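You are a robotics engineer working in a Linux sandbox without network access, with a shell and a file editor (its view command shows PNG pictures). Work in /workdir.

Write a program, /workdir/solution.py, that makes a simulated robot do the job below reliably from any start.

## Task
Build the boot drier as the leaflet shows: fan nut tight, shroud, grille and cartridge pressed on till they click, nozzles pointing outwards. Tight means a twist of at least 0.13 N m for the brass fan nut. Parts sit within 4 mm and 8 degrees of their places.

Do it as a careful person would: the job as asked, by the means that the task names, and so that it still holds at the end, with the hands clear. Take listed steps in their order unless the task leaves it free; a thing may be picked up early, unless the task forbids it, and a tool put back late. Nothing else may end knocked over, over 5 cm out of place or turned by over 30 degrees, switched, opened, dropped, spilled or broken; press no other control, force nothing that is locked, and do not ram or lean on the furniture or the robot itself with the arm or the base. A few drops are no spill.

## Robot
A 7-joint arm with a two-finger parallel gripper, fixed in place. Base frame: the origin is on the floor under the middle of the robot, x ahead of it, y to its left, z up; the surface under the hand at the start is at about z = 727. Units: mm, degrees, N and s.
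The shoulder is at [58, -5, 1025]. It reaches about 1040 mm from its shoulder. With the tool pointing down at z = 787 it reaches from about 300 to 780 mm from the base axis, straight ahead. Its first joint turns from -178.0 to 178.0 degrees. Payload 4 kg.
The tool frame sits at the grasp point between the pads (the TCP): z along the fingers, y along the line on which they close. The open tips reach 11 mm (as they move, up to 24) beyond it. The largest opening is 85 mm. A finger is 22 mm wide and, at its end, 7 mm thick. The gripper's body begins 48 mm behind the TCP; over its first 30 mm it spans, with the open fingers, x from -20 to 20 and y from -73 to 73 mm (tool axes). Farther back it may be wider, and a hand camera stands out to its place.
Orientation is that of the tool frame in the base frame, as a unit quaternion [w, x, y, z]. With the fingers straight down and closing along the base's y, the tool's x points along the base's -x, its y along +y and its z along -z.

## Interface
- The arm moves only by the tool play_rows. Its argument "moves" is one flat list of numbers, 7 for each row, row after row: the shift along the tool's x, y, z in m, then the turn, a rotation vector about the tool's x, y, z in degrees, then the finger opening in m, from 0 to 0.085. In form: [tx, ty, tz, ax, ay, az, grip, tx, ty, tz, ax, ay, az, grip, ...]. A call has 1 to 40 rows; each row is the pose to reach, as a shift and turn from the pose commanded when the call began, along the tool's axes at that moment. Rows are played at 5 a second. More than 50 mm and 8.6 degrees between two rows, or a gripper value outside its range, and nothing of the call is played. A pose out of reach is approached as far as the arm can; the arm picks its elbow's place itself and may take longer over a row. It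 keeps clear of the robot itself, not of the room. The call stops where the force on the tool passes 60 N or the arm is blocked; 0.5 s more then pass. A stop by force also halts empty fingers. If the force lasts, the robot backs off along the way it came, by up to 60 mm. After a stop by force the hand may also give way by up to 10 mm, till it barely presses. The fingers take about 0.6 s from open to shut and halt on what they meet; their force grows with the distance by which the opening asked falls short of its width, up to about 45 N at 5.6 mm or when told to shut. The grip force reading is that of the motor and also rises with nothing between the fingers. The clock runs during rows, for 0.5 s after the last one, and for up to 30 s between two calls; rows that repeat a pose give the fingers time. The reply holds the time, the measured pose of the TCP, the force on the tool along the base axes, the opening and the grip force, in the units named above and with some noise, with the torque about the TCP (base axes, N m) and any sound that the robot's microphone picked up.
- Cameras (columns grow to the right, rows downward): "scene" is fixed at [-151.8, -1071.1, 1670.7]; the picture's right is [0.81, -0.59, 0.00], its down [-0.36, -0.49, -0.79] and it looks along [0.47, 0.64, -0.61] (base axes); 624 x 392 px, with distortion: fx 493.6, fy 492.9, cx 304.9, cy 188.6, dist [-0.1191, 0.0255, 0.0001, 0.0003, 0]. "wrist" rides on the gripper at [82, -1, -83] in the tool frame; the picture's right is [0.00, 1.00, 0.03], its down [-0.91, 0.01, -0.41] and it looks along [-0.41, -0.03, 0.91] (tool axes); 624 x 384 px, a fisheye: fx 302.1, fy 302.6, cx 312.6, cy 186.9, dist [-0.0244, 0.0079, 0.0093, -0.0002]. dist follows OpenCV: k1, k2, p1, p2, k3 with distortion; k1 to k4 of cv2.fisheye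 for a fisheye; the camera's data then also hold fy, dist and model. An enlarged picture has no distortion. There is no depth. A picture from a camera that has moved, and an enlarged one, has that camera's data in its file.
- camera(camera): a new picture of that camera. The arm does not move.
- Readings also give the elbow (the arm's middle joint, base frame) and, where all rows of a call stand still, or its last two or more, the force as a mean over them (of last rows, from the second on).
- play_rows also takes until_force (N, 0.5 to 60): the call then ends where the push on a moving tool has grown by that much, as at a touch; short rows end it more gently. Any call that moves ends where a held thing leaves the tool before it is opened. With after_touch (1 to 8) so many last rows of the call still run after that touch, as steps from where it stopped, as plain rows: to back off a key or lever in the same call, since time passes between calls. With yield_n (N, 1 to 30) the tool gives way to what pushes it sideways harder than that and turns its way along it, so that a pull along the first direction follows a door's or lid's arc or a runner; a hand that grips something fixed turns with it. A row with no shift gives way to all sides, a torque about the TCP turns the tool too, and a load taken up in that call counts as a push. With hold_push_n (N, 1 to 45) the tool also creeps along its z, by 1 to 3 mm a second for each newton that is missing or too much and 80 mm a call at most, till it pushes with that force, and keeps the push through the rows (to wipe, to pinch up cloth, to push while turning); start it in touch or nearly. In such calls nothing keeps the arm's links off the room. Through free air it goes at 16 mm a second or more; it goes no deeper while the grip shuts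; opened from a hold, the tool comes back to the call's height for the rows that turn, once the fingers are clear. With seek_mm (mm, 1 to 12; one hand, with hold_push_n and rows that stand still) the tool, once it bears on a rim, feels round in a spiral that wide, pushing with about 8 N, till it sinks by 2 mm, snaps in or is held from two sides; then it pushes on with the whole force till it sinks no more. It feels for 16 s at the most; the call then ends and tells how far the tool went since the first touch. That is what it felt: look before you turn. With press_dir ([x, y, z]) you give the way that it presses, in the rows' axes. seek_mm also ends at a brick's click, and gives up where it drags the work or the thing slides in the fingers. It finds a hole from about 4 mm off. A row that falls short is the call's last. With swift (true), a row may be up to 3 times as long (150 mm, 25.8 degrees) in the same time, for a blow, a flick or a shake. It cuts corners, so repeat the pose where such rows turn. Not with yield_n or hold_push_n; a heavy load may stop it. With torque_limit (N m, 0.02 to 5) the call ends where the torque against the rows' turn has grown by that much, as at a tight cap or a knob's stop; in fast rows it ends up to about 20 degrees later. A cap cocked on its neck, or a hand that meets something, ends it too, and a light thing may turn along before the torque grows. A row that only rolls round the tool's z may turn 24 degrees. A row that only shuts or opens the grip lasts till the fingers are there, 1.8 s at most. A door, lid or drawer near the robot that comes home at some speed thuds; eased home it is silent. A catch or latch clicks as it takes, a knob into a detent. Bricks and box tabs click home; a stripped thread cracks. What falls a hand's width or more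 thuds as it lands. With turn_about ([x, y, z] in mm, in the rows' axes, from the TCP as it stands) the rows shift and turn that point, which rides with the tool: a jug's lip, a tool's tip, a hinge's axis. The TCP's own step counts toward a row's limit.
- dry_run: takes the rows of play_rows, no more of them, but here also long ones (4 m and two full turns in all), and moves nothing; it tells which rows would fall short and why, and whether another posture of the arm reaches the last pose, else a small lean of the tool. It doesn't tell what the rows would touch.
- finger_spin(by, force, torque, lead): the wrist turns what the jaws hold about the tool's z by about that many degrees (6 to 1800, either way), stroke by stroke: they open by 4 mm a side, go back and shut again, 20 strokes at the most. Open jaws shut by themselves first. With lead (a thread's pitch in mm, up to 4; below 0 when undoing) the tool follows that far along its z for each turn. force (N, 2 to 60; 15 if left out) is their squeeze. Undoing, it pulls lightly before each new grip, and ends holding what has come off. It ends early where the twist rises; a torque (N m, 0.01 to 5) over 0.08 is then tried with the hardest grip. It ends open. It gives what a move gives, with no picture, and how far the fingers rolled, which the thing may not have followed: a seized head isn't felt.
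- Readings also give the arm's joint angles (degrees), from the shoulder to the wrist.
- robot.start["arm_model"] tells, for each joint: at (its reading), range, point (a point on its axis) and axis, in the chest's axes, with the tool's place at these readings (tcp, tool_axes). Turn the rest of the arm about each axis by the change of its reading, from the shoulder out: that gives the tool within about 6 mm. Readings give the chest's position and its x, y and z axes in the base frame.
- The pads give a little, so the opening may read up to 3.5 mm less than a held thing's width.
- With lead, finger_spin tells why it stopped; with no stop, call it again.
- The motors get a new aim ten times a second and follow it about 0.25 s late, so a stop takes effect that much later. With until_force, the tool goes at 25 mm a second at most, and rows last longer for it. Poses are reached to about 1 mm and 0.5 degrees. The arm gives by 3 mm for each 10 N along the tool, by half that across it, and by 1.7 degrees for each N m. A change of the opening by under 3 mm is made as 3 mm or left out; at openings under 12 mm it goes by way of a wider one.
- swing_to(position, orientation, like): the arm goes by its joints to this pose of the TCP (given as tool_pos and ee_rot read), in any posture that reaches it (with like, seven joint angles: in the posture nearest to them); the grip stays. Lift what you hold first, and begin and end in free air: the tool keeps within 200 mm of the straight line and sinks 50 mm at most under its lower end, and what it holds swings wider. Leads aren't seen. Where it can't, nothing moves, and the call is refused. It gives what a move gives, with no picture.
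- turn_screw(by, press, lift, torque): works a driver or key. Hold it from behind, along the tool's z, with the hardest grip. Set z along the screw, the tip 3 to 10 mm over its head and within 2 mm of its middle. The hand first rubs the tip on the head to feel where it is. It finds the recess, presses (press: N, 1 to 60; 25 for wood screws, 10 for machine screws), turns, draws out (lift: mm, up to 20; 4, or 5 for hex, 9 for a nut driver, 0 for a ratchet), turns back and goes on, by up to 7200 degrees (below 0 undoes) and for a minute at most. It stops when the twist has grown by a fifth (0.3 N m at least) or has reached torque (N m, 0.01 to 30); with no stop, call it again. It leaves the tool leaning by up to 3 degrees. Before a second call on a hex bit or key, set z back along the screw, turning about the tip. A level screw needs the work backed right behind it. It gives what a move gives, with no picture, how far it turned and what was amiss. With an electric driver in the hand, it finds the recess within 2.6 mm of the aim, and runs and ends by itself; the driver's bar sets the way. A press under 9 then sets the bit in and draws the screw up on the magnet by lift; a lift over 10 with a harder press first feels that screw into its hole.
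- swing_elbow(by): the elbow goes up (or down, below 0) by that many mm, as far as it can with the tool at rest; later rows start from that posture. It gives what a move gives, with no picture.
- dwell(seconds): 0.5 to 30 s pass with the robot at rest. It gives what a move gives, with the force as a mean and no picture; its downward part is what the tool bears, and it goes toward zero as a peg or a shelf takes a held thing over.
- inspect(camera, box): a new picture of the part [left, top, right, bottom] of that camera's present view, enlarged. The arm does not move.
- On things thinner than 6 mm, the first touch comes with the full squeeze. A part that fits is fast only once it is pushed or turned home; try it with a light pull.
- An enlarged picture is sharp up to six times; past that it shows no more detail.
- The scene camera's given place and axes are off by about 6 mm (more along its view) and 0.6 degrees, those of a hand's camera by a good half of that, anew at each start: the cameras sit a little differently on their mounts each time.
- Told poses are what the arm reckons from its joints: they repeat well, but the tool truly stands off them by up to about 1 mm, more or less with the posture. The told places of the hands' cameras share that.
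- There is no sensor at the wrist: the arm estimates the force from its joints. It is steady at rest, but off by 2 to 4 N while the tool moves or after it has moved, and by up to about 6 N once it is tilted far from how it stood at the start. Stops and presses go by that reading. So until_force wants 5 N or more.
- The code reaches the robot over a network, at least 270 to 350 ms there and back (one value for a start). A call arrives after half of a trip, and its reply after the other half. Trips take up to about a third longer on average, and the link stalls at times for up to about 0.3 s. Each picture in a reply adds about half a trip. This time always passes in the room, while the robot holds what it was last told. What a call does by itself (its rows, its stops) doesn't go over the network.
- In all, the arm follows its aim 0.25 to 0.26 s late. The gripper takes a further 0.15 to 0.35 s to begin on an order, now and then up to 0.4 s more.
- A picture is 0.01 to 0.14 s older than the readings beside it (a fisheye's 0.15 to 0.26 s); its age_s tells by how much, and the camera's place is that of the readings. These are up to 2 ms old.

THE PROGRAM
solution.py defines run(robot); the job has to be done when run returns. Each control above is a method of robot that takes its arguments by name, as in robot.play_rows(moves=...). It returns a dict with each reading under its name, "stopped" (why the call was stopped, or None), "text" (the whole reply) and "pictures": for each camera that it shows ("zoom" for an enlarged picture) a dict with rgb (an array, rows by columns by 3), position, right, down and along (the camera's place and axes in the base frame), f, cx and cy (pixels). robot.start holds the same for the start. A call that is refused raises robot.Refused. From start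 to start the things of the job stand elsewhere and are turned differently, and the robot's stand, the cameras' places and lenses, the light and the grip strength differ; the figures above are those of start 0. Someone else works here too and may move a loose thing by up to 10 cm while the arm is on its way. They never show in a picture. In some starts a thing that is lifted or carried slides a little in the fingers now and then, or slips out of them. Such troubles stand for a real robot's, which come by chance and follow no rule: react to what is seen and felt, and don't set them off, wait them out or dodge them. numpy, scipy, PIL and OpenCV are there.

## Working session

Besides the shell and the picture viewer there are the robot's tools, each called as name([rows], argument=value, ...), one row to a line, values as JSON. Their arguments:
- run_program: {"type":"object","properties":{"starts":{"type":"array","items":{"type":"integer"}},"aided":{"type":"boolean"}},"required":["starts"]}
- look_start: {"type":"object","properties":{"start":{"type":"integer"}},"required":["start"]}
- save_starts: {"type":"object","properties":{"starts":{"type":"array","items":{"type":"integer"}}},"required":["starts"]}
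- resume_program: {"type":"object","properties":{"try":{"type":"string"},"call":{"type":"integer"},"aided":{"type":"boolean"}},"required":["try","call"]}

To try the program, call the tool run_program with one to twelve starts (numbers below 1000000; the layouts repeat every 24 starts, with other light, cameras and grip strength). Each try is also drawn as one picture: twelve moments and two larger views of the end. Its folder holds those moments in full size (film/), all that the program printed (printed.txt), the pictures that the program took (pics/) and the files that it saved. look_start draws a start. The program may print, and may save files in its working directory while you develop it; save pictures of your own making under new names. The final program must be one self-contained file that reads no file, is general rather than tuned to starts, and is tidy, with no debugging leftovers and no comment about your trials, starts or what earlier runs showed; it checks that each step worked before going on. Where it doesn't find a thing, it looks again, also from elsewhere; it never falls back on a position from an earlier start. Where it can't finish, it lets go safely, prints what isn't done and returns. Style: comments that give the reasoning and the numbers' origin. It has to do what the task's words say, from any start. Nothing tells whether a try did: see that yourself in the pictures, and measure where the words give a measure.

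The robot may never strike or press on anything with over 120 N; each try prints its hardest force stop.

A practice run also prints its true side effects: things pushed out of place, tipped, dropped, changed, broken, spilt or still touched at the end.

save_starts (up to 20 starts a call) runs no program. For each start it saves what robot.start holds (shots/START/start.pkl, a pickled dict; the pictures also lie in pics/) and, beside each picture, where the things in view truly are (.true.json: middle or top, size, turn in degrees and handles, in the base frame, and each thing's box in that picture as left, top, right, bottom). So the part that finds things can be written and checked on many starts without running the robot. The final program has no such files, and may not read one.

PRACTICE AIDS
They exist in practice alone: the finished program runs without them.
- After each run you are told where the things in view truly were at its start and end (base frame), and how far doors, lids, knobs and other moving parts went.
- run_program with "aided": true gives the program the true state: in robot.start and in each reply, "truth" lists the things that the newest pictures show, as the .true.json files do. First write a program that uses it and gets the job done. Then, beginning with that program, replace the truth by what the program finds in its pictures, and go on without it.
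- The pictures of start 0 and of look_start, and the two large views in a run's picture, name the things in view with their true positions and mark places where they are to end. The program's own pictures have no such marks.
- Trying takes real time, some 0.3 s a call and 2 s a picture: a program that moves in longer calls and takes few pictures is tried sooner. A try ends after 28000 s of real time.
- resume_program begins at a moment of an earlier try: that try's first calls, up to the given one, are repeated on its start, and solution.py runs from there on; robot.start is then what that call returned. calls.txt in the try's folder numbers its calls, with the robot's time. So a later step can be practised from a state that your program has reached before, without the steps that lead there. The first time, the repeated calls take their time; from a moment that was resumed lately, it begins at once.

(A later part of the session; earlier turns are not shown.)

```bash
cd /workdir && cat src/c_vision.py
```

```text
# ---------------------------------------------------------------------------
# Vision. A thing is found by matching its outline, as seen from all sides,
# against the edges of a picture. It is measured by moving its model until the
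# model's edges lie on those of all pictures that show it.
# ---------------------------------------------------------------------------

# Hue range (degrees) and least saturation of the coloured things, once the table is made grey.
COLOURS = {'orange': (10, 50, 0.30), 'yellow': (30, 70, 0.25), 'wood': (15, 60, 0.15), 'green': (100, 170, 0.25),
           'blue': (175, 230, 0.15), 'purple': (250, 320, 0.20)}
BINS = 8  # directions of an edge
TILE = 16  # a search covers so many cells each way at a time


def ramp(value, zero, one):
    return np.clip((value - zero) / (one - zero), 0, 1)


def sample(image, at):
    at = at.astype(np.float32)
    return cv2.remap(image, at[..., 0], at[..., 1], cv2.INTER_LINEAR, borderMode=cv2.BORDER_REPLICATE)


class View:
    """An enlarged picture of the hand camera, which is free of distortion, and the hand that is in it."""

    def __init__(self, picture, mount_error, white, gripper):
        u, _, vt = np.linalg.svd(np.c_[picture['right'], picture['down'], picture['along']])
        self.told = pose(u @ vt, picture['position'])
        self.frame = self.told @ mount_error
        # The told centre counts from the picture's corner, OpenCV from the middle of the first pixel.
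        self.f, self.centre = picture['f'], np.array([picture['cx'], picture['cy']]) - 0.5
        self.rgb, self.white, self.gripper = np.asarray(picture['rgb']), white, gripper
        self.size = np.array(self.rgb.shape[1::-1])
        self.image = cv2.GaussianBlur(self.rgb.astype(np.float32), (0, 0), 0.8)
        self.grain = np.percentile(np.linalg.norm(self.image[::3, 2:] - self.image[::3, :-2], axis=2), 40) + 0.5
        self.colours = {}

    @property
    def eye(self):
        return self.frame[:3, 3]

    def project(self, points):
        p = apply(inverse(self.frame), points)
        return p[..., :2] / np.maximum(p[..., 2:], 1) * self.f + self.centre

    def rays(self, pixels):
        return unit(np.c_[(pixels - self.centre) / self.f, np.ones(len(pixels))] @ self.frame[:3, :3].T)

    def covers(self, point, radius):
        """Whether a part of this ball is in the picture."""
        return np.all(np.abs(self.project(point) - self.size / 2) < self.size / 2 + radius * self.f / length(point - self.eye))

    def shows(self, points, others=()):
        """Which points are in the picture and behind neither the hand nor one of the other things."""
        at = self.project(points)
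        seen = np.all((at > 3) & (at < self.size - 4), 1)
        sight = unit(points - self.eye)
        for other in (self.gripper, *others):
            way = other.middle - self.eye
            near = seen & (way @ way - (sight @ way) ** 2 < other.kind.shape.radius ** 2)
            if near.any():
                into = inverse(other.pose)
                depth = -0.7 if other is self.gripper else 1.0
                seen[near] = ~other.kind.marks.hides(apply(into, points[near]), apply(into, self.eye), depth)
        return seen

    def inset(self, shape, where, pixels):
        """How far pixels lie inside a shape's silhouette."""
        inset = np.full(len(pixels), -np.inf)
        for corners in shape.hulls:
            hull = cv2.convexHull(self.project(apply(where, corners)).astype(np.float32))[:, 0].astype(float)
            sides = np.roll(hull, -1, 0) - hull
            real = length(sides) > 0.05
            inward = unit(sides[real, ::-1] * (-1, 1))
            inset = np.maximum(inset, np.min(pixels @ inward.T - np.sum(hull[real] * inward, 1), 1, initial=np.inf))
        return inset

    def silhouettes(self, things):
        """A mask of these things and the fingers."""
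        mask = np.zeros(self.size[::-1], np.uint8)
        shown = [(t.kind.shape, t.pose) for t in things if self.covers(t.middle, t.kind.shape.radius)]
        for shape, where in (*shown, (self.gripper.kind.marks, self.gripper.pose)):
            for corners in shape.hulls:
                hull = np.clip(self.project(apply(where, corners)), -3e4, 3e4).astype(np.int32)
                cv2.fillConvexPoly(mask, cv2.convexHull(hull), 1)
        return mask

    def likeness(self, colour):
        """How well each pixel suits a colour, from 0 to 1."""
        if colour not in self.colours:
            hue, saturation, value = cv2.split(cv2.cvtColor((self.image / self.white + 8).astype(np.float32),
                                                            cv2.COLOR_RGB2HSV))
            if colour in COLOURS:
                low, high, least = COLOURS[colour]
                suits = ramp(np.minimum(hue - low, high - hue), -8, 0) * ramp(saturation, least / 2, least)
                # Where the colour's strongest channel is burnt out, hue and saturation say nothing against it.
                suits = np.maximum(suits, 0.9 * ramp(self.image[..., round((low + high) / 240) % 3], 240, 250))
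            else:
                suits = ramp(saturation, 0.45, 0.3) if colour else np.ones_like(value)
            self.colours[colour] = suits
        return self.colours[colour]

    def edgels(self):
        """Pixel, unit gradient and strength of each point on an edge of the picture."""
        dx, dy = (cv2.Sobel(self.image, cv2.CV_32F, *order) for order in ((1, 0), (0, 1)))
        y, x = np.nonzero(cv2.Canny(dx.astype(np.int16), dy.astype(np.int16), 8 * self.grain, 16 * self.grain,
                                    L2gradient=True))
        dx, dy = dx[y, x], dy[y, x]
        angle = np.arctan2(2 * np.sum(dx * dy, 1), np.sum(dx * dx - dy * dy, 1)) / 2
        step = np.sqrt(np.sum(dx * dx + dy * dy, 1)) / 4
        return np.c_[x, y].astype(float), np.c_[np.cos(angle), np.sin(angle)], self.strength(step)

    def strength(self, step):
        """The weight, from 0 to 1, of a step in colour across two pixels."""
        return step ** 2 / (step ** 2 + (3 * self.grain) ** 2)

    def contour(self, shape, where, others):
        p, t = shape.contour(apply(inverse(where), self.eye))
        p, t = apply(where, p), t @ where[:3, :3].T
        # Points that fall together in the picture count once.
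        apart = np.unique(np.round(self.project(p) / 2) @ (1, 1e5), return_index=True)[1]
        seen = apart[self.shows(p[apart], others)]
        return p[seen], t[seen]

    def edges_beside(self, shape, where, others, colour, reach):
        """For each visible edge point of a model: the way across, and where the picture has edges along that way."""
        p, t = self.contour(shape, where, others)
        if len(p) < 6:
            return None
        across = unit(np.cross(t, p - self.eye))
        at = self.project(p)
        per_mm, along = self.project(p + across) - at, 2 * unit(self.project(p + t) - at)[:, None]
        pixel = 1 / np.median(length(per_mm))
        last = max(int(reach / pixel), 3) + 2
        offsets = np.arange(-last, last + 1) * pixel
        line = at[:, None] + per_mm[:, None] * offsets[:, None]
        before, here, after = (sample(self.image, line + side * along) for side in (-1, 0, 1))
        mean = (before + here + after) / 3
        step = length(mean[:, 2:] - mean[:, :-2])
        a, b, c = step[:, :-2], step[:, 1:-1], step[:, 2:]
        askew = length(after - before)[:, 2:-2]
        weights = ((b > a) & (b >= c)) * self.strength(b) * ramp(askew / (b + self.grain), 1.1, 0.6)
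        # An edge has the thing's colour on one side; that of the silhouette has it inside, and seldom outside too.
        inset, beside = self.inset(shape, where, np.r_[at, at + unit(per_mm)]).reshape(2, -1)
        outer = inset < 0.1
        suits = sample(self.likeness(colour), line)
        inside, outside = np.where((beside > inset)[:, None], (suits[:, 4:], suits[:, :-4]), (suits[:, :-4], suits[:, 4:]))
        weights *= 0.15 + 0.85 * np.where(outer[:, None], inside * (1 - 0.3 * outside * (colour in COLOURS)),
                                          np.maximum(inside, outside))
        offsets = offsets[2:-2] + pixel * np.clip((c - a) / np.maximum(2 * (2 * b - a - c), 1e-6), -1, 1)
        # Of several edges the boldest draws most.
        pulls = weights * np.sqrt(b / np.max(b * (weights > 0.2) + self.grain, 1, keepdims=True))
        best = np.argsort(-pulls * (1 - 0.5 * np.abs(offsets) / (last * pixel)), 1)[:, :6]
        # An edge just inside the silhouette can't be told from it.
        clear = outer | (inset > 2.5)
        return [v[clear] for v in (p, across, outer, np.full(len(p), pixel), np.tile(self.frame, (len(p), 1, 1)),
                                   *(np.take_along_axis(v, best, 1) for v in (offsets, weights, pulls)))]


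class Match:
    """The visible edge points of a model at one pose, each with the picture's edges beside it (offsets in mm)."""

    def __init__(self, kind, where, views, others, reach, shape=None):
        self.pivot = apply(where, kind.shape.middle)
        parts = [[np.zeros((0, *size)) for size in ((3,), (3,), (), (), (4, 4), (6,), (6,), (6,))]]
        for view in views:
            if view.covers(self.pivot, 0.7 * kind.shape.radius):
                parts.append(view.edges_beside(shape or kind.shape, where, others, kind.colour, reach))
        (self.points, self.across, self.outer, self.pixel, self.frames,
         self.offsets, self.weights, self.pulls) = map(np.concatenate, zip(*filter(None, parts)))
        # How each point moves across its edge as the thing shifts (mm) and turns (degrees) about its middle.
        self.slopes = np.c_[self.across, np.radians(np.cross(self.points - self.pivot, self.across))]

    def agreement(self, moved=0.0, blur=0.3):
        """For each point: how well it lies on an edge."""
        width = np.hypot(blur, 0.8 * self.pixel)[:, None]
        return np.max(self.weights * np.exp(-0.5 * ((self.offsets - np.reshape(moved, (-1, 1))) / width) ** 2), 1)

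    def score(self, moved=0.0, blur=0.3):
        """The share of the model's edges that the pictures show. Inner ones are often faint and count half."""
        counts = 0.5 + 0.5 * self.outer
        return counts @ self.agreement(moved, blur) / (counts.sum() + 8)

    def evidence(self):
        """Grows with each point on an edge and falls with each that finds none: this compares rival poses."""
        return np.sum(self.agreement() - 0.2 - 0.15 * self.outer)

    def solve(self, slopes, blurs, trust, drift):
        """The change that brings the points onto edges, drawn ever more narrowly to the nearest ones.

        `trust` is the information matrix of what was known before, `drift` the change made since.
        """
        change = np.zeros(slopes.shape[1])
        for blur in blurs:
            width = np.hypot(blur, 0.5 * self.pixel)
            pull = self.pulls * np.exp(-0.5 * ((self.offsets - (slopes @ change)[:, None]) / width[:, None]) ** 2)
            total = pull.sum(1) + 1e-9
            # Neighbours on one edge err alike, so about four of them make one measurement.
            weight = total / (total + 0.3) / width ** 2 / 4
            change = np.linalg.solve(slopes.T @ (slopes * weight[:, None]) + trust,
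                                     slopes.T @ (weight * np.sum(pull * self.offsets, 1) / total) - trust @ drift)
        return change


def moved(where, pivot, change):
    return shift(*change[:3]) @ turn_about(pivot, change[3:6]) @ where


def doubt(shifts, turns, axes=np.eye(3)):
    """The information matrix for these standard deviations along and about some axes."""
    both = np.kron(np.eye(2), axes)
    return both @ np.diag(1 / np.r_[np.broadcast_to(shifts, 3), np.broadcast_to(turns, 3)] ** 2) @ both.T


LEVEL = doubt(10, (0.05, 0.05, 10))  # for what lies flat


def fit(kind, where, views, others=(), reaches=(6, 3, 1.5), trust=doubt(10, 15), shape=None):
    """Moves a model onto the edges within each reach in turn. Gives its pose and its score."""
    drift, score = np.zeros(6), 0.0
    for reach in reaches:
        match = Match(kind, where, views, others, reach, shape)
        change = match.solve(match.slopes, reach * np.array([0.5, 0.5, 0.4, 0.3, 0.25, 0.2, 0.15]), trust, drift)
        where, drift, score = moved(where, match.pivot, change), drift + change, match.score(match.slopes @ change)
    return where, score


def calibrate(base, views, error):
    """Finds how the camera truly sits on its mount: only then do all views agree on the base."""
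    drift = np.zeros(12)
    trust = np.kron(np.diag([1, 0]), doubt(20, 5)) + np.kron(np.diag([0, 1]), doubt((4, 4, 6), 0.4))
    for reach in (10, 8, 5, 3, 2, 1.5, 1.5):
        match = Match(BASE, base.pose, views, (), reach, BASE.shape if reach > 3 else BASE.marks)
        lever = np.radians(np.cross(match.points - match.frames[:, :3, 3], match.across))
        mount = np.hstack([-np.einsum('nij,ni->nj', match.frames[:, :3, :3], v) for v in (match.across, lever)])
        slopes = np.c_[match.slopes, mount]
        change = match.solve(slopes, reach * np.array([0.5, 0.5, 0.4, 0.3, 0.25, 0.2]), trust, drift)
        base.pose, drift = moved(base.pose, match.pivot, change), drift + change
        error = error @ shift(*change[6:9]) @ turn(*change[9:])
        for view in views:
            view.frame = view.told @ error
    return error, match.score(slopes @ change)


@functools.lru_cache(None)
def templates(kind, lean):
    """The kind's outline from every side within `lean` of its top and at every roll, on a grid of cells.

    Gives a sparse matrix with one row for each, their rotations into the camera's axes, the size
    of a cell and the number of cells from the middle to the border.
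    """
    shape, count, side = kind.shape, 48, 14
    cell = shape.radius / (side - 1.5)
    turns, columns, runs = [], [], []
    for polar in np.arange(0, lean + 1, 15 if kind.folds == ROUND else 18):
        round_about = 360 / kind.folds if kind.folds else 0
        for azimuth in spaced(0, round_about, 20 / max(np.sin(np.radians(polar)), 0.01)):
            camera = shift(*shape.middle) @ turn(z=azimuth) @ turn(y=polar) @ shift(z=450) @ turn(x=180)
            p, t = shape.contour(camera[:3, 3])
            run = np.cumsum(length(np.cross(t, camera[:3, 2])))
            some = np.searchsorted(run, spaced(0, run[-1], run[-1] / count))
            a, b = ((q[:, 0] + 1j * q[:, 1]) * 450 / q[:, 2] / cell
                    for q in (apply(inverse(camera), p[some] + ahead * t[some]) for ahead in (0, 1)))
            for roll in spaced(0, 360, 10 if kind.folds else 10 / max(np.sin(np.radians(polar)), 0.01)):
                spin = np.exp(1j * np.radians(roll))
                x, y = (np.clip(np.round(part(a * spin)), -side, side) + side for part in (np.real, np.imag))
                way = np.round(np.angle((b - a) * spin) / np.pi * BINS) % BINS
                columns.append((way * (2 * side + 1) + y) * (2 * side + 1) + x)
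                turns.append((turn(z=roll) @ inverse(camera))[:3, :3])
                runs.append(run[-1])
    rows = np.repeat(np.arange(len(turns)), count)
    # A side with few edges is the more easily matched by chance, so it counts for less.
    worth = np.repeat((np.array(runs) / max(runs)) ** 0.3 / count, count).astype(np.float32)
    matrix = sparse.csr_matrix((worth, (rows, np.concatenate(columns).astype(int))),
                               (len(turns), BINS * (2 * side + 1) ** 2))
    return matrix, np.array(turns), cell, side


def loose_edges(view, colour, known):
    """Rays to both ends, and the strength, of each bit of edge in that colour which no known thing explains."""
    at, normal, strength = view.edgels
    x, y = at.astype(int).T
    strength = strength * cv2.dilate(view.likeness(colour), None, iterations=2)[y, x]
    explained = view.silhouettes(thing for thing in known if thing.kind not in (MAT, BASE, DISH))
    for thing in known:
        if view.covers(thing.middle, thing.kind.shape.radius):
            p, t = view.contour(thing.kind.shape, thing.pose, ())
            cv2.polylines(explained, np.round(view.project(np.stack([p - 2 * t, p + 2 * t], 1))).astype(np.int32), False, 1)
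    keep = (strength > 0.25) & (cv2.dilate(explained, None)[y, x] == 0)
    return view.rays(at[keep]), view.rays(at[keep] + normal[keep, ::-1] * (-1, 1)), strength[keep]


def match_tile(kind, lean, view, edges, middle):
    """The poses near a point at which the kind's outline suits the loose edges best, with their scores."""
    matrix, turns, cell, side = templates(kind, lean)
    distance = np.linalg.norm(middle - view.eye)
    axes = turn(*aligning(view.frame[:3, 2], middle - view.eye))[:3, :3] @ view.frame[:3, :3]
    width = TILE + 2 * side
    near = edges[0] @ axes[:, 2] > np.cos(0.72 * width * cell / distance)
    edges = [values[near] for values in edges]
    a, b = ((rays @ axes[:, :2]) / (rays @ axes[:, 2:]) * distance / cell for rays in edges[:2])
    index = np.round(a + width // 2).astype(int)
    inside = np.all((index >= 0) & (index < width), 1)
    way = np.round(np.arctan2(*(b - a)[inside].T[::-1]) / np.pi * BINS).astype(int) % BINS
    field = np.zeros((BINS, width, width), np.float32)
    np.maximum.at(field, (way, index[inside, 1], index[inside, 0]), edges[2][inside])
    if field.max(0).sum() < 35:
        return []
    # The templates are coarse, so an edge also counts a little in the next direction and the next cell.
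    for axis in range(3):
        field = np.maximum(field, 0.6 * ndimage.maximum_filter1d(field, 3, axis, mode='nearest' if axis else 'wrap'))
    # In a tangle of edges every outline finds some, so the tangle's own level is taken off.
    field -= 0.6 * ndimage.uniform_filter(field.mean(0), 5)
    windows = np.lib.stride_tricks.sliding_window_view(field, (TILE, TILE), (1, 2))
    scores = matrix @ windows.reshape(-1, TILE * TILE)
    cells, best = scores.argmax(1), scores.max(1)
    found = []
    for i in np.argsort(-best)[:25]:
        if best[i] > max(0.3, 0.75 * best.max()):
            place = middle + axes[:, :2] @ (np.array(divmod(cells[i], TILE)[::-1]) - TILE // 2) * cell
            found.append((best[i], pose(axes @ turns[i], place) @ shift(*-kind.shape.middle), view))
    return found


def proposals(kind, views, known, level, lean=180, within=lambda points: True):
    """Rough poses of a kind, best first, wherever the views show loose edges near a level."""
    found, stride, tiles = [], TILE * templates(kind, lean)[2], {}
    for view in views:
        edges = loose_edges(view, kind.colour, known)
        rays = edges[0][edges[0][:, 2] < -0.3]
        spots = view.eye + rays * (level - view.eye[2]) / rays[:, 2:]
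        spots = spots[np.broadcast_to(within(spots), len(spots))]
        around = [np.round(spots[:, :2] / stride + step) @ (1, 1j) for step in itertools.product((-0.3, 0.3), repeat=2)]
        for tile, count in zip(*np.unique(around, return_counts=True)):
            if count > 30:
                tiles.setdefault((tile.real * stride, tile.imag * stride, level), []).append((view, edges))
    for middle, seen in tiles.items():
        # The two views that have the tile nearest to their middle will do.
        for view, edges in sorted(seen, key=lambda s: length(s[0].project(middle) - s[0].size * (0.5, 0.45)))[:2]:
            found += match_tile(kind, lean, view, edges, np.array(middle))
    return sorted(found, key=lambda f: -f[0])


def difference(kind, A, B):
    """Distance and angle between two poses of a kind, but for its symmetry."""
    distance = np.linalg.norm(apply(A, kind.shape.middle) - apply(B, kind.shape.middle))
    if kind.folds == ROUND:
        return distance, angle_between(A[:3, 2], B[:3, 2])
    return distance, min(gap(A @ turn(z=360 * k / kind.folds), B)[1] for k in range(kind.folds))


def in_depth(kind, where, eye, views, others, span):
    """Slides a pose along the line of sight of the view that proposed it until the other views agree."""
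    match = Match(kind, where, views, others, 0.7 * span)
    way = unit(match.pivot - eye)
    blur = kind.shape.radius / 30 + 0.5
    score, depth = max((match.score(match.across @ way * depth, blur) - 0.02 * abs(depth) / span, depth)
                       for depth in spaced(-span, span, blur))
    return shift(*way * depth) @ where, score
```

```bash
cd /workdir && cat src/d_scene.py src/e_arm.py
```

```text
# ---------------------------------------------------------------------------
# The scene: what is known of the things on the table.
# ---------------------------------------------------------------------------

# Scores of a match. A thing that is there gets 0.5 to 0.85; clutter seldom gets more than 0.35.
SURE, LIKELY = 0.55, 0.38
# The room in which strangers are mapped: its lowest corner (z over the mat), its cells and their number.
MAP_CORNER, MAP_CELL, MAP_SIZE = np.array([0, -900, 10]), np.array([15, 15, 30]), (84, 121, 16)
TALLEST_STRANGER = 12  # layers of the map, or 340 mm


def levelled(kind, where, within):
    """The pose laid flat on the nearest face, if that lies within so many degrees."""
    up = where[2, :3]
    faces = [*np.eye(3), *-np.eye(3)] if kind.folds else [UP, -UP, unit(up * (1, 1, 0))]
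    face = max(faces, key=lambda f: f @ up)
    if angle_between(face, up) > within:
        return where
    return turn_about(apply(where, kind.shape.middle), aligning(where[:3, :3] @ face, UP)) @ where


def colour_share(thing, views, others):
    """From 0 to 1: whether the thing has its kind's colour all over."""
    suits, skin = [np.zeros(1)], thing.skin[::3]
    for view in views:
        if view.covers(thing.middle, 0):
            x, y = view.project(skin[view.shows(skin, others)]).round().astype(int).T
            bright = view.image[y, x].mean(1) / np.median(view.image[::16, ::16])
            shade = {'light': ramp(bright, 0.7, 1.1), 'dark': ramp(bright, 1.3, 0.9)}.get(thing.kind.colour, 1)
            suits.append(view.likeness(thing.kind.colour)[y, x] * shade)
    return ramp(np.concatenate(suits).mean(), 0.4, 0.75)


def overlap(a, b):
    """Whether two things claim the same room."""
    apart = np.linalg.norm(a.middle - b.middle)
    return apart < 15 or apart < a.kind.shape.radius + b.kind.shape.radius and np.mean(a.distance(b.skin) < -1) > 0.04


def best_rough(kind, poses, views):
    """The pose that suits views best which may be some mm off, as a thing; None if none does."""
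    found = [Thing(kind, where, Match(kind, where, views, (), 8).score(blur=3)) for where in poses]
    return max((thing for thing in found if thing.score > LIKELY), key=lambda thing: thing.score, default=None)


def find_base(views, level):
    """The base, which stands near that level. Only its middle tells its ends apart, so both ways round are tried."""
    poses = []
    for _, where, view in proposals(BASE, views, [], level + DECK, lean=40)[:3]:
        for yaw in (0, 180):
            start, _ = in_depth(BASE, levelled(BASE, where, 50) @ turn(z=yaw), view.eye, views, (), 60)
            poses.append(fit(BASE, start, views, (), (20, 12, 8, 4))[0])
    return best_rough(BASE, poses, views)


def find_mat(views, base):
    """The mat has nearly the table's colour, so it is found by its larger rack, from which it runs under the base."""
    poses = []
    for _, where, view in proposals(RACK, views, [], base.pose[2, 3] + RACK.shape.middle[2], lean=40)[:4]:
        where, _ = in_depth(RACK, levelled(RACK, where, 50), view.eye, views, (), 20)
        where, _ = fit(RACK, where, views, (), (12, 8, 4), LEVEL)
        where = min((where @ turn_about(RACK.shape.middle, (0, 0, yaw)) for yaw in (0, 180)), key=lambda T: gap(T, base.pose)[0])
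        poses.append(fit(MAT, where, views, (), (15, 10, 6), LEVEL)[0])
    return best_rough(MAT, poses, views)


class Scene:
    def __init__(self, mat, base):
        self.mat, self.base, self.parts = mat, base, []
        self.strangers = np.full(MAP_SIZE, 100.0)

    @property
    def level(self):
        return self.mat.pose[2, 3]

    def things(self, *but):
        return [thing for thing in (self.mat, self.base, *self.parts) if thing not in but]

    def loose(self, kind):
        return [part for part in self.parts if part.kind is kind and not part.built_in]

    def doubtful(self):
        return [part for part in self.parts if part.score < SURE and not part.built_in]

    def missing(self, kind):
        return kind.count - sum(part.kind is kind for part in self.parts)

    def move_base(self, where):
        change = where @ inverse(self.base.pose)
        for thing in (self.base, *(part for part in self.parts if part.built_in)):
            thing.pose = change @ thing.pose

    def height(self, points):
        """How far points are from the mat or the table."""
        slab = MAT.shape.solids[0]
        return np.minimum(slab.own_distance(apply(slab.into @ inverse(self.mat.pose), points)),
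                          points[..., 2] - self.level + MAT_HEIGHT)

    def from_mat(self, points):
        """How far points lie beside the mat."""
        return length(np.maximum(np.abs(apply(inverse(self.mat.pose), points)[..., :2]) - np.divide(MAT_SIZE, 2), 0))

    def footing(self, thing, others):
        """1 if the thing can rest where it is seen, 0 if nothing known props it up, -1 if it is sunk in."""
        skin = thing.skin
        clear = self.height(skin)
        if clear.min() < -4:
            return -1
        holes = [self.mat.pose @ hole for hole in RACK_HOLES] + [self.base.pose @ s @ shift(z=DECK) for s in SOCKETS]
        holes += [o.pose @ shift(z=o.kind.height - SPIGOT) for o in others if o.kind in (LONG, SHORT)]
        if any(gap(hole, thing.pose)[0] < 6 for hole in holes):
            return 1
        for other in others:
            if np.linalg.norm(other.middle - thing.middle) < other.kind.shape.radius + thing.kind.shape.radius:
                clear = np.minimum(clear, other.distance(skin))
        if np.mean(clear < -4) > 0.03:
            return -1
        feet = skin[clear < 3.5, :2].astype(np.float32)
        return int(len(feet) > 0 and cv2.pointPolygonTest(cv2.convexHull(feet), skin.mean(0)[:2].tolist(), True) > -6)

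    def best_of(self, kind, rough, views, others):
        """Fits several rough poses of one thing and gives the thing that explains the most, if any."""
        starts, radius = [], kind.shape.radius
        for where, eye in rough:
            # A thing's outline looks much alike from its two ends.
            flipped = where @ turn_about(kind.shape.middle, (180, 0, 0))
            for start in (levelled(kind, where, 25), levelled(kind, flipped, 25), where):
                if start[2, 2] > 0.99 or start[:3, 2] @ where[:3, 2] > 0 or len(starts) == 1:
                    if not any(np.all(np.less(difference(kind, start, s), (radius / 4, 10))) for s, _ in starts):
                        starts.append((start, eye))
            if len(starts) >= 10:
                break
        # A rough pose may be sunk into what it lies on, so that must not hide it yet.
        parts, ranked = [o for o in others if o.kind not in (MAT, BASE)], []
        for start, eye in starts:
            where, score = in_depth(kind, start, eye, views, parts, 24)
            flat = np.allclose(levelled(kind, where, 25), where)
            sunk = -min(self.height(apply(where, kind.shape.corners)).min(), 0)
            ranked.append((score + 0.08 * flat - 0.015 * sunk, where, flat))
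        ranked.sort(key=lambda r: -r[0])
        most, best, fitted = -np.inf, None, []
        for score, where, flat in ranked[:6]:
            if score < max(0.28, 0.7 * ranked[0][0]):
                break
            trust = doubt(10, (0.5, 0.5, 15) if flat else 15)
            where, _ = fit(kind, where, views, parts, (radius / 7 + 1, radius / 10 + 1), trust)
            if any(np.all(np.less(difference(kind, where, other), (1.5, 3))) for other in fitted):
                continue
            fitted.append(where)
            if kind is NUT and where[2, 2] < 0:  # its two ends are alike
                where = where @ turn_about(kind.shape.middle, (180, 0, 0))
            thing = Thing(kind, *fit(kind, where, views, others, (radius / 10 + 1, radius / 20 + 1, 2)))
            footing = self.footing(thing, others)
            evidence = Match(kind, thing.pose, views, others, 2).evidence() * (1 if footing else 0.6)
            thing.score = (thing.score - 0.1 * (1 - footing)) * colour_share(thing, views, others)
            if footing >= 0 and evidence > most:
                most, best = evidence, thing
        return best

    def in_racks(self, kind, views, others):
        """The things that stand in the racks, where too little of their outline shows for a search."""
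        for hole in RACK_HOLES if kind in PEGS else ():
            poses = [self.mat.pose @ hole @ turn(z=90 * k) for k in range(4 // kind.folds)]
            scores = [Match(kind, where, views, others, 6).score(blur=2.5) for where in poses]
            if max(scores) > 0.3:
                thing = Thing(kind, *fit(kind, poses[np.argmax(scores)], views, others, (6, 4, 2), doubt(2, 3)))
                thing.score *= colour_share(thing, views, others)
                yield thing

    def admit(self, thing):
        """Takes in a new find unless a better one claims its room, or its kind has enough better ones."""
        rivals = [part for part in self.parts if overlap(thing, part)]
        if thing.score > LIKELY and all(thing.score > rival.score and not rival.built_in for rival in rivals):
            self.parts = [part for part in self.parts if part not in rivals] + [thing]
            if self.missing(thing.kind) < 0:
                self.parts.remove(min(self.loose(thing.kind), key=lambda part: part.score))

    def find(self, kind, views, level, within):
        """Searches the views for things of a kind that lie about at a level, while any is missing or doubtful."""
        def wanted():
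            return self.missing(kind) + sum(part.kind is kind for part in self.doubtful())

        for thing in self.in_racks(kind, views, self.things(*self.doubtful())) if wanted() else ():
            self.admit(thing)
        if not wanted():
            return
        rough, tries, known = [], 8 + 4 * wanted(), self.things(*self.doubtful())
        for _, where, view in proposals(kind, views, known, level + 0.7 * kind.shape.middle[2], within=within):
            way = apply(where, kind.shape.middle) - view.eye
            lowest = np.min(kind.shape.skin @ where[2, :3]) + where[2, 3]
            rough.append((shift(*way * (level - lowest) / way[2]) @ where, view.eye))
        spots = np.reshape([apply(where, kind.shape.middle)[:2] for where, _ in rough], (-1, 2))
        left = np.ones(len(rough), bool)
        while left.any() and tries > 0 and wanted():
            group = left & (np.linalg.norm(spots - spots[left][0], axis=1) < 0.4 * kind.shape.radius + 4)
            left &= ~group
            thing = self.best_of(kind, itertools.compress(rough, group), views, self.things(*self.doubtful()))
            tries -= 1 if thing else 0.25
            if thing:
                self.admit(thing)

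    def update(self, views, within):
        """Measures anew the loose parts that two of the views show, forgets those that are gone and seeks the rest."""
        for part in [part for part in self.parts if not part.built_in]:
            others = self.things(part)
            if sum(view.shows(part.skin[::5], others).mean() > 0.7 for view in views) >= 2:
                part.pose, score = fit(part.kind, part.pose, views, others, (5, 3, 2), doubt(3, 4))
                part.score = (score - 0.1 * (1 - self.footing(part, others))) * colour_share(part, views, others)
                if part.score < LIKELY:
                    self.parts.remove(part)
        for height, kind in itertools.product((0, DECK), PARTS):
            self.find(kind, views, self.level + height, self.over_base if height else within)

    def over_base(self, points):
        return np.all(np.abs(apply(inverse(self.base.pose), points)[:, :2]) < BASE.shape.bounds[1][:2] + 20, 1)

    def bare(self, view):
        """A mask of what is surely no stranger: the kit, and the table as far as it runs from the mat with no edge."""
        x, y = view.project(view.eye + 100 * loose_edges(view, None, [self.mat])[0]).round().astype(int).T
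        known = view.silhouettes(self.things())
        fences = known.copy()
        fences[y, x] = 1
        _, labels, facts, _ = cv2.connectedComponentsWithStats(1 - cv2.dilate(fences, None, iterations=4), connectivity=4)
        ring = apply(self.mat.pose, outline(np.divide(MAT_SIZE, 2) + 25, 30, 5)[0] - MAT_HEIGHT * UP)
        x, y = view.project(ring[view.shows(ring)]).round().astype(int).T
        table = np.bincount(labels[y, x], view.likeness('grey')[y, x], len(facts)) > 5
        table &= facts[:, cv2.CC_STAT_AREA] > 3000
        table[0] = False
        bare = cv2.dilate(table[labels].astype(np.uint8), None, iterations=5) | cv2.dilate(known, None, iterations=12)
        return bare > cv2.dilate(view.silhouettes([]), None, iterations=13)

    def map_strangers(self, views):
        """Carves out the room that the leaflet and other things may fill: all that no view looks through."""
        points = np.indices(MAP_SIZE).reshape(3, -1).T * MAP_CELL + MAP_CORNER + self.level * UP
        covered, seen, free = np.zeros((3, len(points)), bool)
        for view in views:
            inside = np.flatnonzero(view.shows(points) & (points[:, 2] < view.eye[2] - 100))
            shown = inside[view.shows(points[inside], self.things(self.mat))]
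            x, y = view.project(points[shown]).round().astype(int).T
            covered[inside], seen[shown], free[shown[self.bare(view)[y, x]]] = True, True, True
        # Things stand on the table, so all is free above a free point. Between the mat and the robot stands nothing.
        filled = (seen | ~covered).reshape(MAP_SIZE) & ~np.logical_or.accumulate(free.reshape(MAP_SIZE), 2)
        corners = np.vstack([apply(self.mat.pose, MAT.shape.corners)[:, :2], (0, 500), (0, -500)])
        beyond = np.ones(MAP_SIZE[1::-1], np.uint8)
        cv2.fillConvexPoly(beyond, cv2.convexHull(((corners - MAP_CORNER[:2]) / MAP_CELL[:2]).round().astype(np.int32)), 0)
        filled = ndimage.binary_opening(filled & (beyond.T > 0)[..., None], np.ones((2, 2, 1)))
        filled[..., TALLEST_STRANGER:] = False
        outside, inside = (ndimage.distance_transform_edt(f, MAP_CELL) for f in (~filled, filled))
        self.strangers = outside - np.maximum(inside - MAP_CELL[0], 0) - MAP_CELL[0] / 2

    def from_strangers(self, points):
        cells = (points - MAP_CORNER - self.level * UP) / MAP_CELL
        return ndimage.map_coordinates(self.strangers, cells.T, order=1, mode='nearest')

    def in_the_open(self, points):
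        """Which points lie near the mat and not within a tall stranger: the leaflet is full of pictures of parts."""
        return (self.from_mat(points) < 250) & (self.from_strangers(points * (1, 1, 0) + (self.level + 130) * UP) > -10)


# ---------------------------------------------------------------------------
# The arm and its camera.
# ---------------------------------------------------------------------------

# From the arm's model: shoulder, link lengths and joint ranges. Its small sideways offsets are left out.
SHOULDER = np.array([60.0, 0.0, 1024.8])
UPPER_ARM, FOREARM, HAND_LENGTH = 420.8, 314.4, 309.5
JOINT_LOW = np.array([-175, -126, -175, 2, -175, -117, -175])
JOINT_HIGH = np.array([175, 126, 175, 145, 175, 117, 175])
SWIVELS = np.arange(-60, 61, 15)


def bends(about_z, about_y):
    """Rotation matrices for turns about z and then about the new y."""
    a, b = np.broadcast_arrays(np.radians(about_z), np.radians(about_y))
    ca, sa, cb, sb = np.cos(a), np.sin(a), np.cos(b), np.sin(b)
    return np.stack([ca * cb, -sa, ca * sb, sa * cb, ca, sa * sb, -sb, 0 * a, cb], -1).reshape(*a.shape, 3, 3)


def forward(joints):
    """The tool's pose and the elbow's place at these joint angles."""
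    upper, lower, wrist, roll = bends([joints[0], -joints[2], -joints[4], 180 - joints[6]], [*joints[1::2], 0])
    elbow, axes = SHOULDER + UPPER_ARM * upper[:, 2], upper @ lower @ wrist @ roll
    return pose(axes, elbow + FOREARM * upper @ lower[:, 2] + HAND_LENGTH * axes[:, 2]), elbow


def postures(tool, margin=10):
    """Rows of joint angles that reach a pose with the elbow up, each joint that far inside its range."""
    wrist = tool[:3, 3] - HAND_LENGTH * tool[:3, 2] - SHOULDER
    span = np.linalg.norm(wrist)
    if not 240 < span < UPPER_ARM + FOREARM - 1:
        return np.zeros((0, 7))
    along = (span ** 2 + UPPER_ARM ** 2 - FOREARM ** 2) / (2 * span)
    side, swivel = unit(np.cross(UP, wrist)), np.radians(SWIVELS)[:, None]
    elbow = unit(wrist) * along + np.sqrt(UPPER_ARM ** 2 - along ** 2) * (
        np.cos(swivel) * np.cross(unit(wrist), side) + np.sin(swivel) * side)
    ahead = np.where(elbow[:, :2] @ wrist[:2] < 0, -1, 1)
    q1, q2 = np.degrees([np.arctan2(ahead * elbow[:, 1], ahead * elbow[:, 0]), ahead * np.arccos(elbow[:, 2] / UPPER_ARM)])
    upper = bends(q1, q2)
    lower = np.einsum('nij,ni->nj', upper, unit(wrist - elbow))
    q3, q4 = np.degrees([-np.arctan2(lower[:, 1], lower[:, 0]), np.arccos(lower[:, 2])])
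    m = (upper @ bends(-q3, q4)).transpose(0, 2, 1) @ tool[:3, :3] * (-1, -1, 1)
    rows = np.vstack([np.c_[q1, q2, q3, q4, np.degrees(np.c_[-np.arctan2(s * m[:, 1, 2], s * m[:, 0, 2]),
                                                             s * np.arccos(np.clip(m[:, 2, 2], -1, 1)),
                                                             -np.arctan2(s * m[:, 2, 1], -s * m[:, 2, 0])])]
                      for s in (1, -1)])
    return rows[np.all((rows > JOINT_LOW + margin) & (rows < JOINT_HIGH - margin), 1)]


def awkwardness(joints):
    """A cost for an elbow turned aside or back towards the mast, joints near their ends and a straight wrist."""
    room = np.minimum(joints - JOINT_LOW, JOINT_HIGH - joints)
    return (np.abs(joints[..., 2]) / 60 + 2 * ramp(joints[..., 1], 0, -15) + np.sum(ramp(room, 35, 5) ** 2, -1)
            + 3 * ramp(np.abs(joints[..., 5]), 25, 5) ** 2)


def nearest_posture(tool, joints, margin=10):
    rows = postures(tool, margin)
    return rows[np.argmin(np.linalg.norm(rows - joints, axis=1))] if len(rows) else None


class Arm:
    def __init__(self, robot):
        self.robot, self.asked_opening, self.sounds = robot, 85.0, []
        self.read(robot.start)
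        self.aim = self.pose
        self.lens = lens = robot.start['pictures']['wrist']
        self.mount = inverse(self.pose) @ pose(np.c_[lens['right'], lens['down'], lens['along']], lens['position'])
        self.mount_error, self.white = np.eye(4), np.ones(3)

    def read(self, reply):
        w, *xyz = reply['ee_rot']
        self.pose = pose(Rotation.from_quat([*xyz, w]).as_matrix(), reply['tool_pos'])
        self.joints, self.opening = np.array(reply['joint angles'], float), reply['opening']
        self.force, self.at_rest = np.array(reply['wrist_force'], float), False
        if reply.get('heard'):
            self.sounds.append(str(reply['heard']))
        return reply

    def rest(self):
        """Lets the arm settle: a picture is up to 0.26 s older than the pose that comes with it."""
        if not self.at_rest:
            self.read(self.robot.dwell(seconds=0.5))
            self.at_rest = True

    def play(self, poses, **options):
        """Plays poses as rows, which count from the pose that was last commanded: the aim."""
        steps = [inverse(self.aim) @ T for T in poses]
        rows = [[*step[:3, 3] / 1000, *rotation_vector(step), self.asked_opening / 1000] for step in steps]
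        reply = self.read(self.robot.play_rows(moves=np.round(rows, 6).ravel().tolist(), **options))
        if reply['stopped']:
            # The aim is left on the rows' line, as far along as the tool got.
            way = poses[-1][:3, 3] - self.aim[:3, 3]
            self.aim = blend(self.aim, poses[-1], np.clip((self.pose - self.aim)[:3, 3] @ way / (way @ way + 1e-9), 0, 1))
        else:
            self.aim = poses[-1]
        return reply

    def line(self, goal, speed=100, **options):
        """Goes straight to a pose at so many mm a second (five rows)."""
        distance, angle = gap(self.aim, goal)
        count = int(np.clip(np.ceil(max(5 * distance / speed, angle / 4)), 1, 40))
        reply = self.play([blend(self.aim, goal, (i + 1) / count) for i in range(count)], **options)
        # In free air the tool is within about 1 mm of the aim. If not, the robot has shifted the aim by itself.
        if (reply['stopped'] or not options) and np.any(np.greater(gap(self.aim, self.pose), (1.8, 1))):
            self.aim = self.pose
        return reply

    def press(self, way, force, seconds=3, **options):
        """Pushes along a direction with a force, and then eases off, which also brings the aim back to the tool."""
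        way = (way @ self.aim[:3, :3]).round(4).tolist()
        reply = self.play([self.aim] * round(5 * seconds), hold_push_n=force, press_dir=way, **options)
        self.play([self.aim] * 12, hold_push_n=1, press_dir=way)
        self.aim = self.pose
        return reply

    def jaws(self, opening):
        self.asked_opening = float(np.clip(opening, 0, 85))
        return self.play([self.aim])

    def swing(self, goal, joints):
        """Goes by the joints. A long swing is cut into pieces, so that the robot can't choose a way of its own."""
        start, count = self.joints, max(1, int(np.ceil(np.abs(joints - self.joints)[:6].max() / 50)))
        for step in range(1, count + 1):
            like = start + (joints - start) * step / count
            stop = goal if step == count else forward(like)[0]
            x, y, z, w = Rotation.from_matrix(stop[:3, :3]).as_quat().tolist()
            reply = self.read(self.robot.swing_to(position=stop[:3, 3].tolist(), orientation=[w, x, y, z], like=like.tolist()))
            self.aim = self.pose if reply['stopped'] else stop
            if reply['stopped']:
                break
        return reply

    def picture(self, point, radius):
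        """A view of a ball round a point. The fisheye is near enough equiangular for choosing the box."""
        self.rest()
        p = apply(inverse(self.pose @ self.mount @ self.mount_error), point)
        middle = unit(p[:2]) * np.radians(angle_between(p, UP)) * self.lens['f'] + (self.lens['cx'], self.lens['cy'])
        size = np.array(np.shape(self.lens['rgb'])[1::-1])
        half = np.clip(self.lens['f'] * np.arctan(radius / np.linalg.norm(p)), 40, size[1] / 2)
        middle = np.clip(middle, half, size - half)
        reply = self.robot.inspect(camera='wrist', box=np.r_[middle - half, middle + half].round().astype(int).tolist())
        return View(reply['pictures']['zoom'], self.mount_error, self.white, Thing(hand(round(self.opening)), self.pose))

    def looking(self, eye, point, heading):
        """The tool's pose that puts the camera at `eye` with the point 12 degrees over its axis, clear of the fingers."""
        along = unit(np.subtract(point, eye))
        right = unit(np.cross(along, turn(z=heading)[:3, 0]))
        return pose(np.c_[right, np.cross(along, right), along], eye) @ turn(x=-12) @ inverse(self.mount)
```

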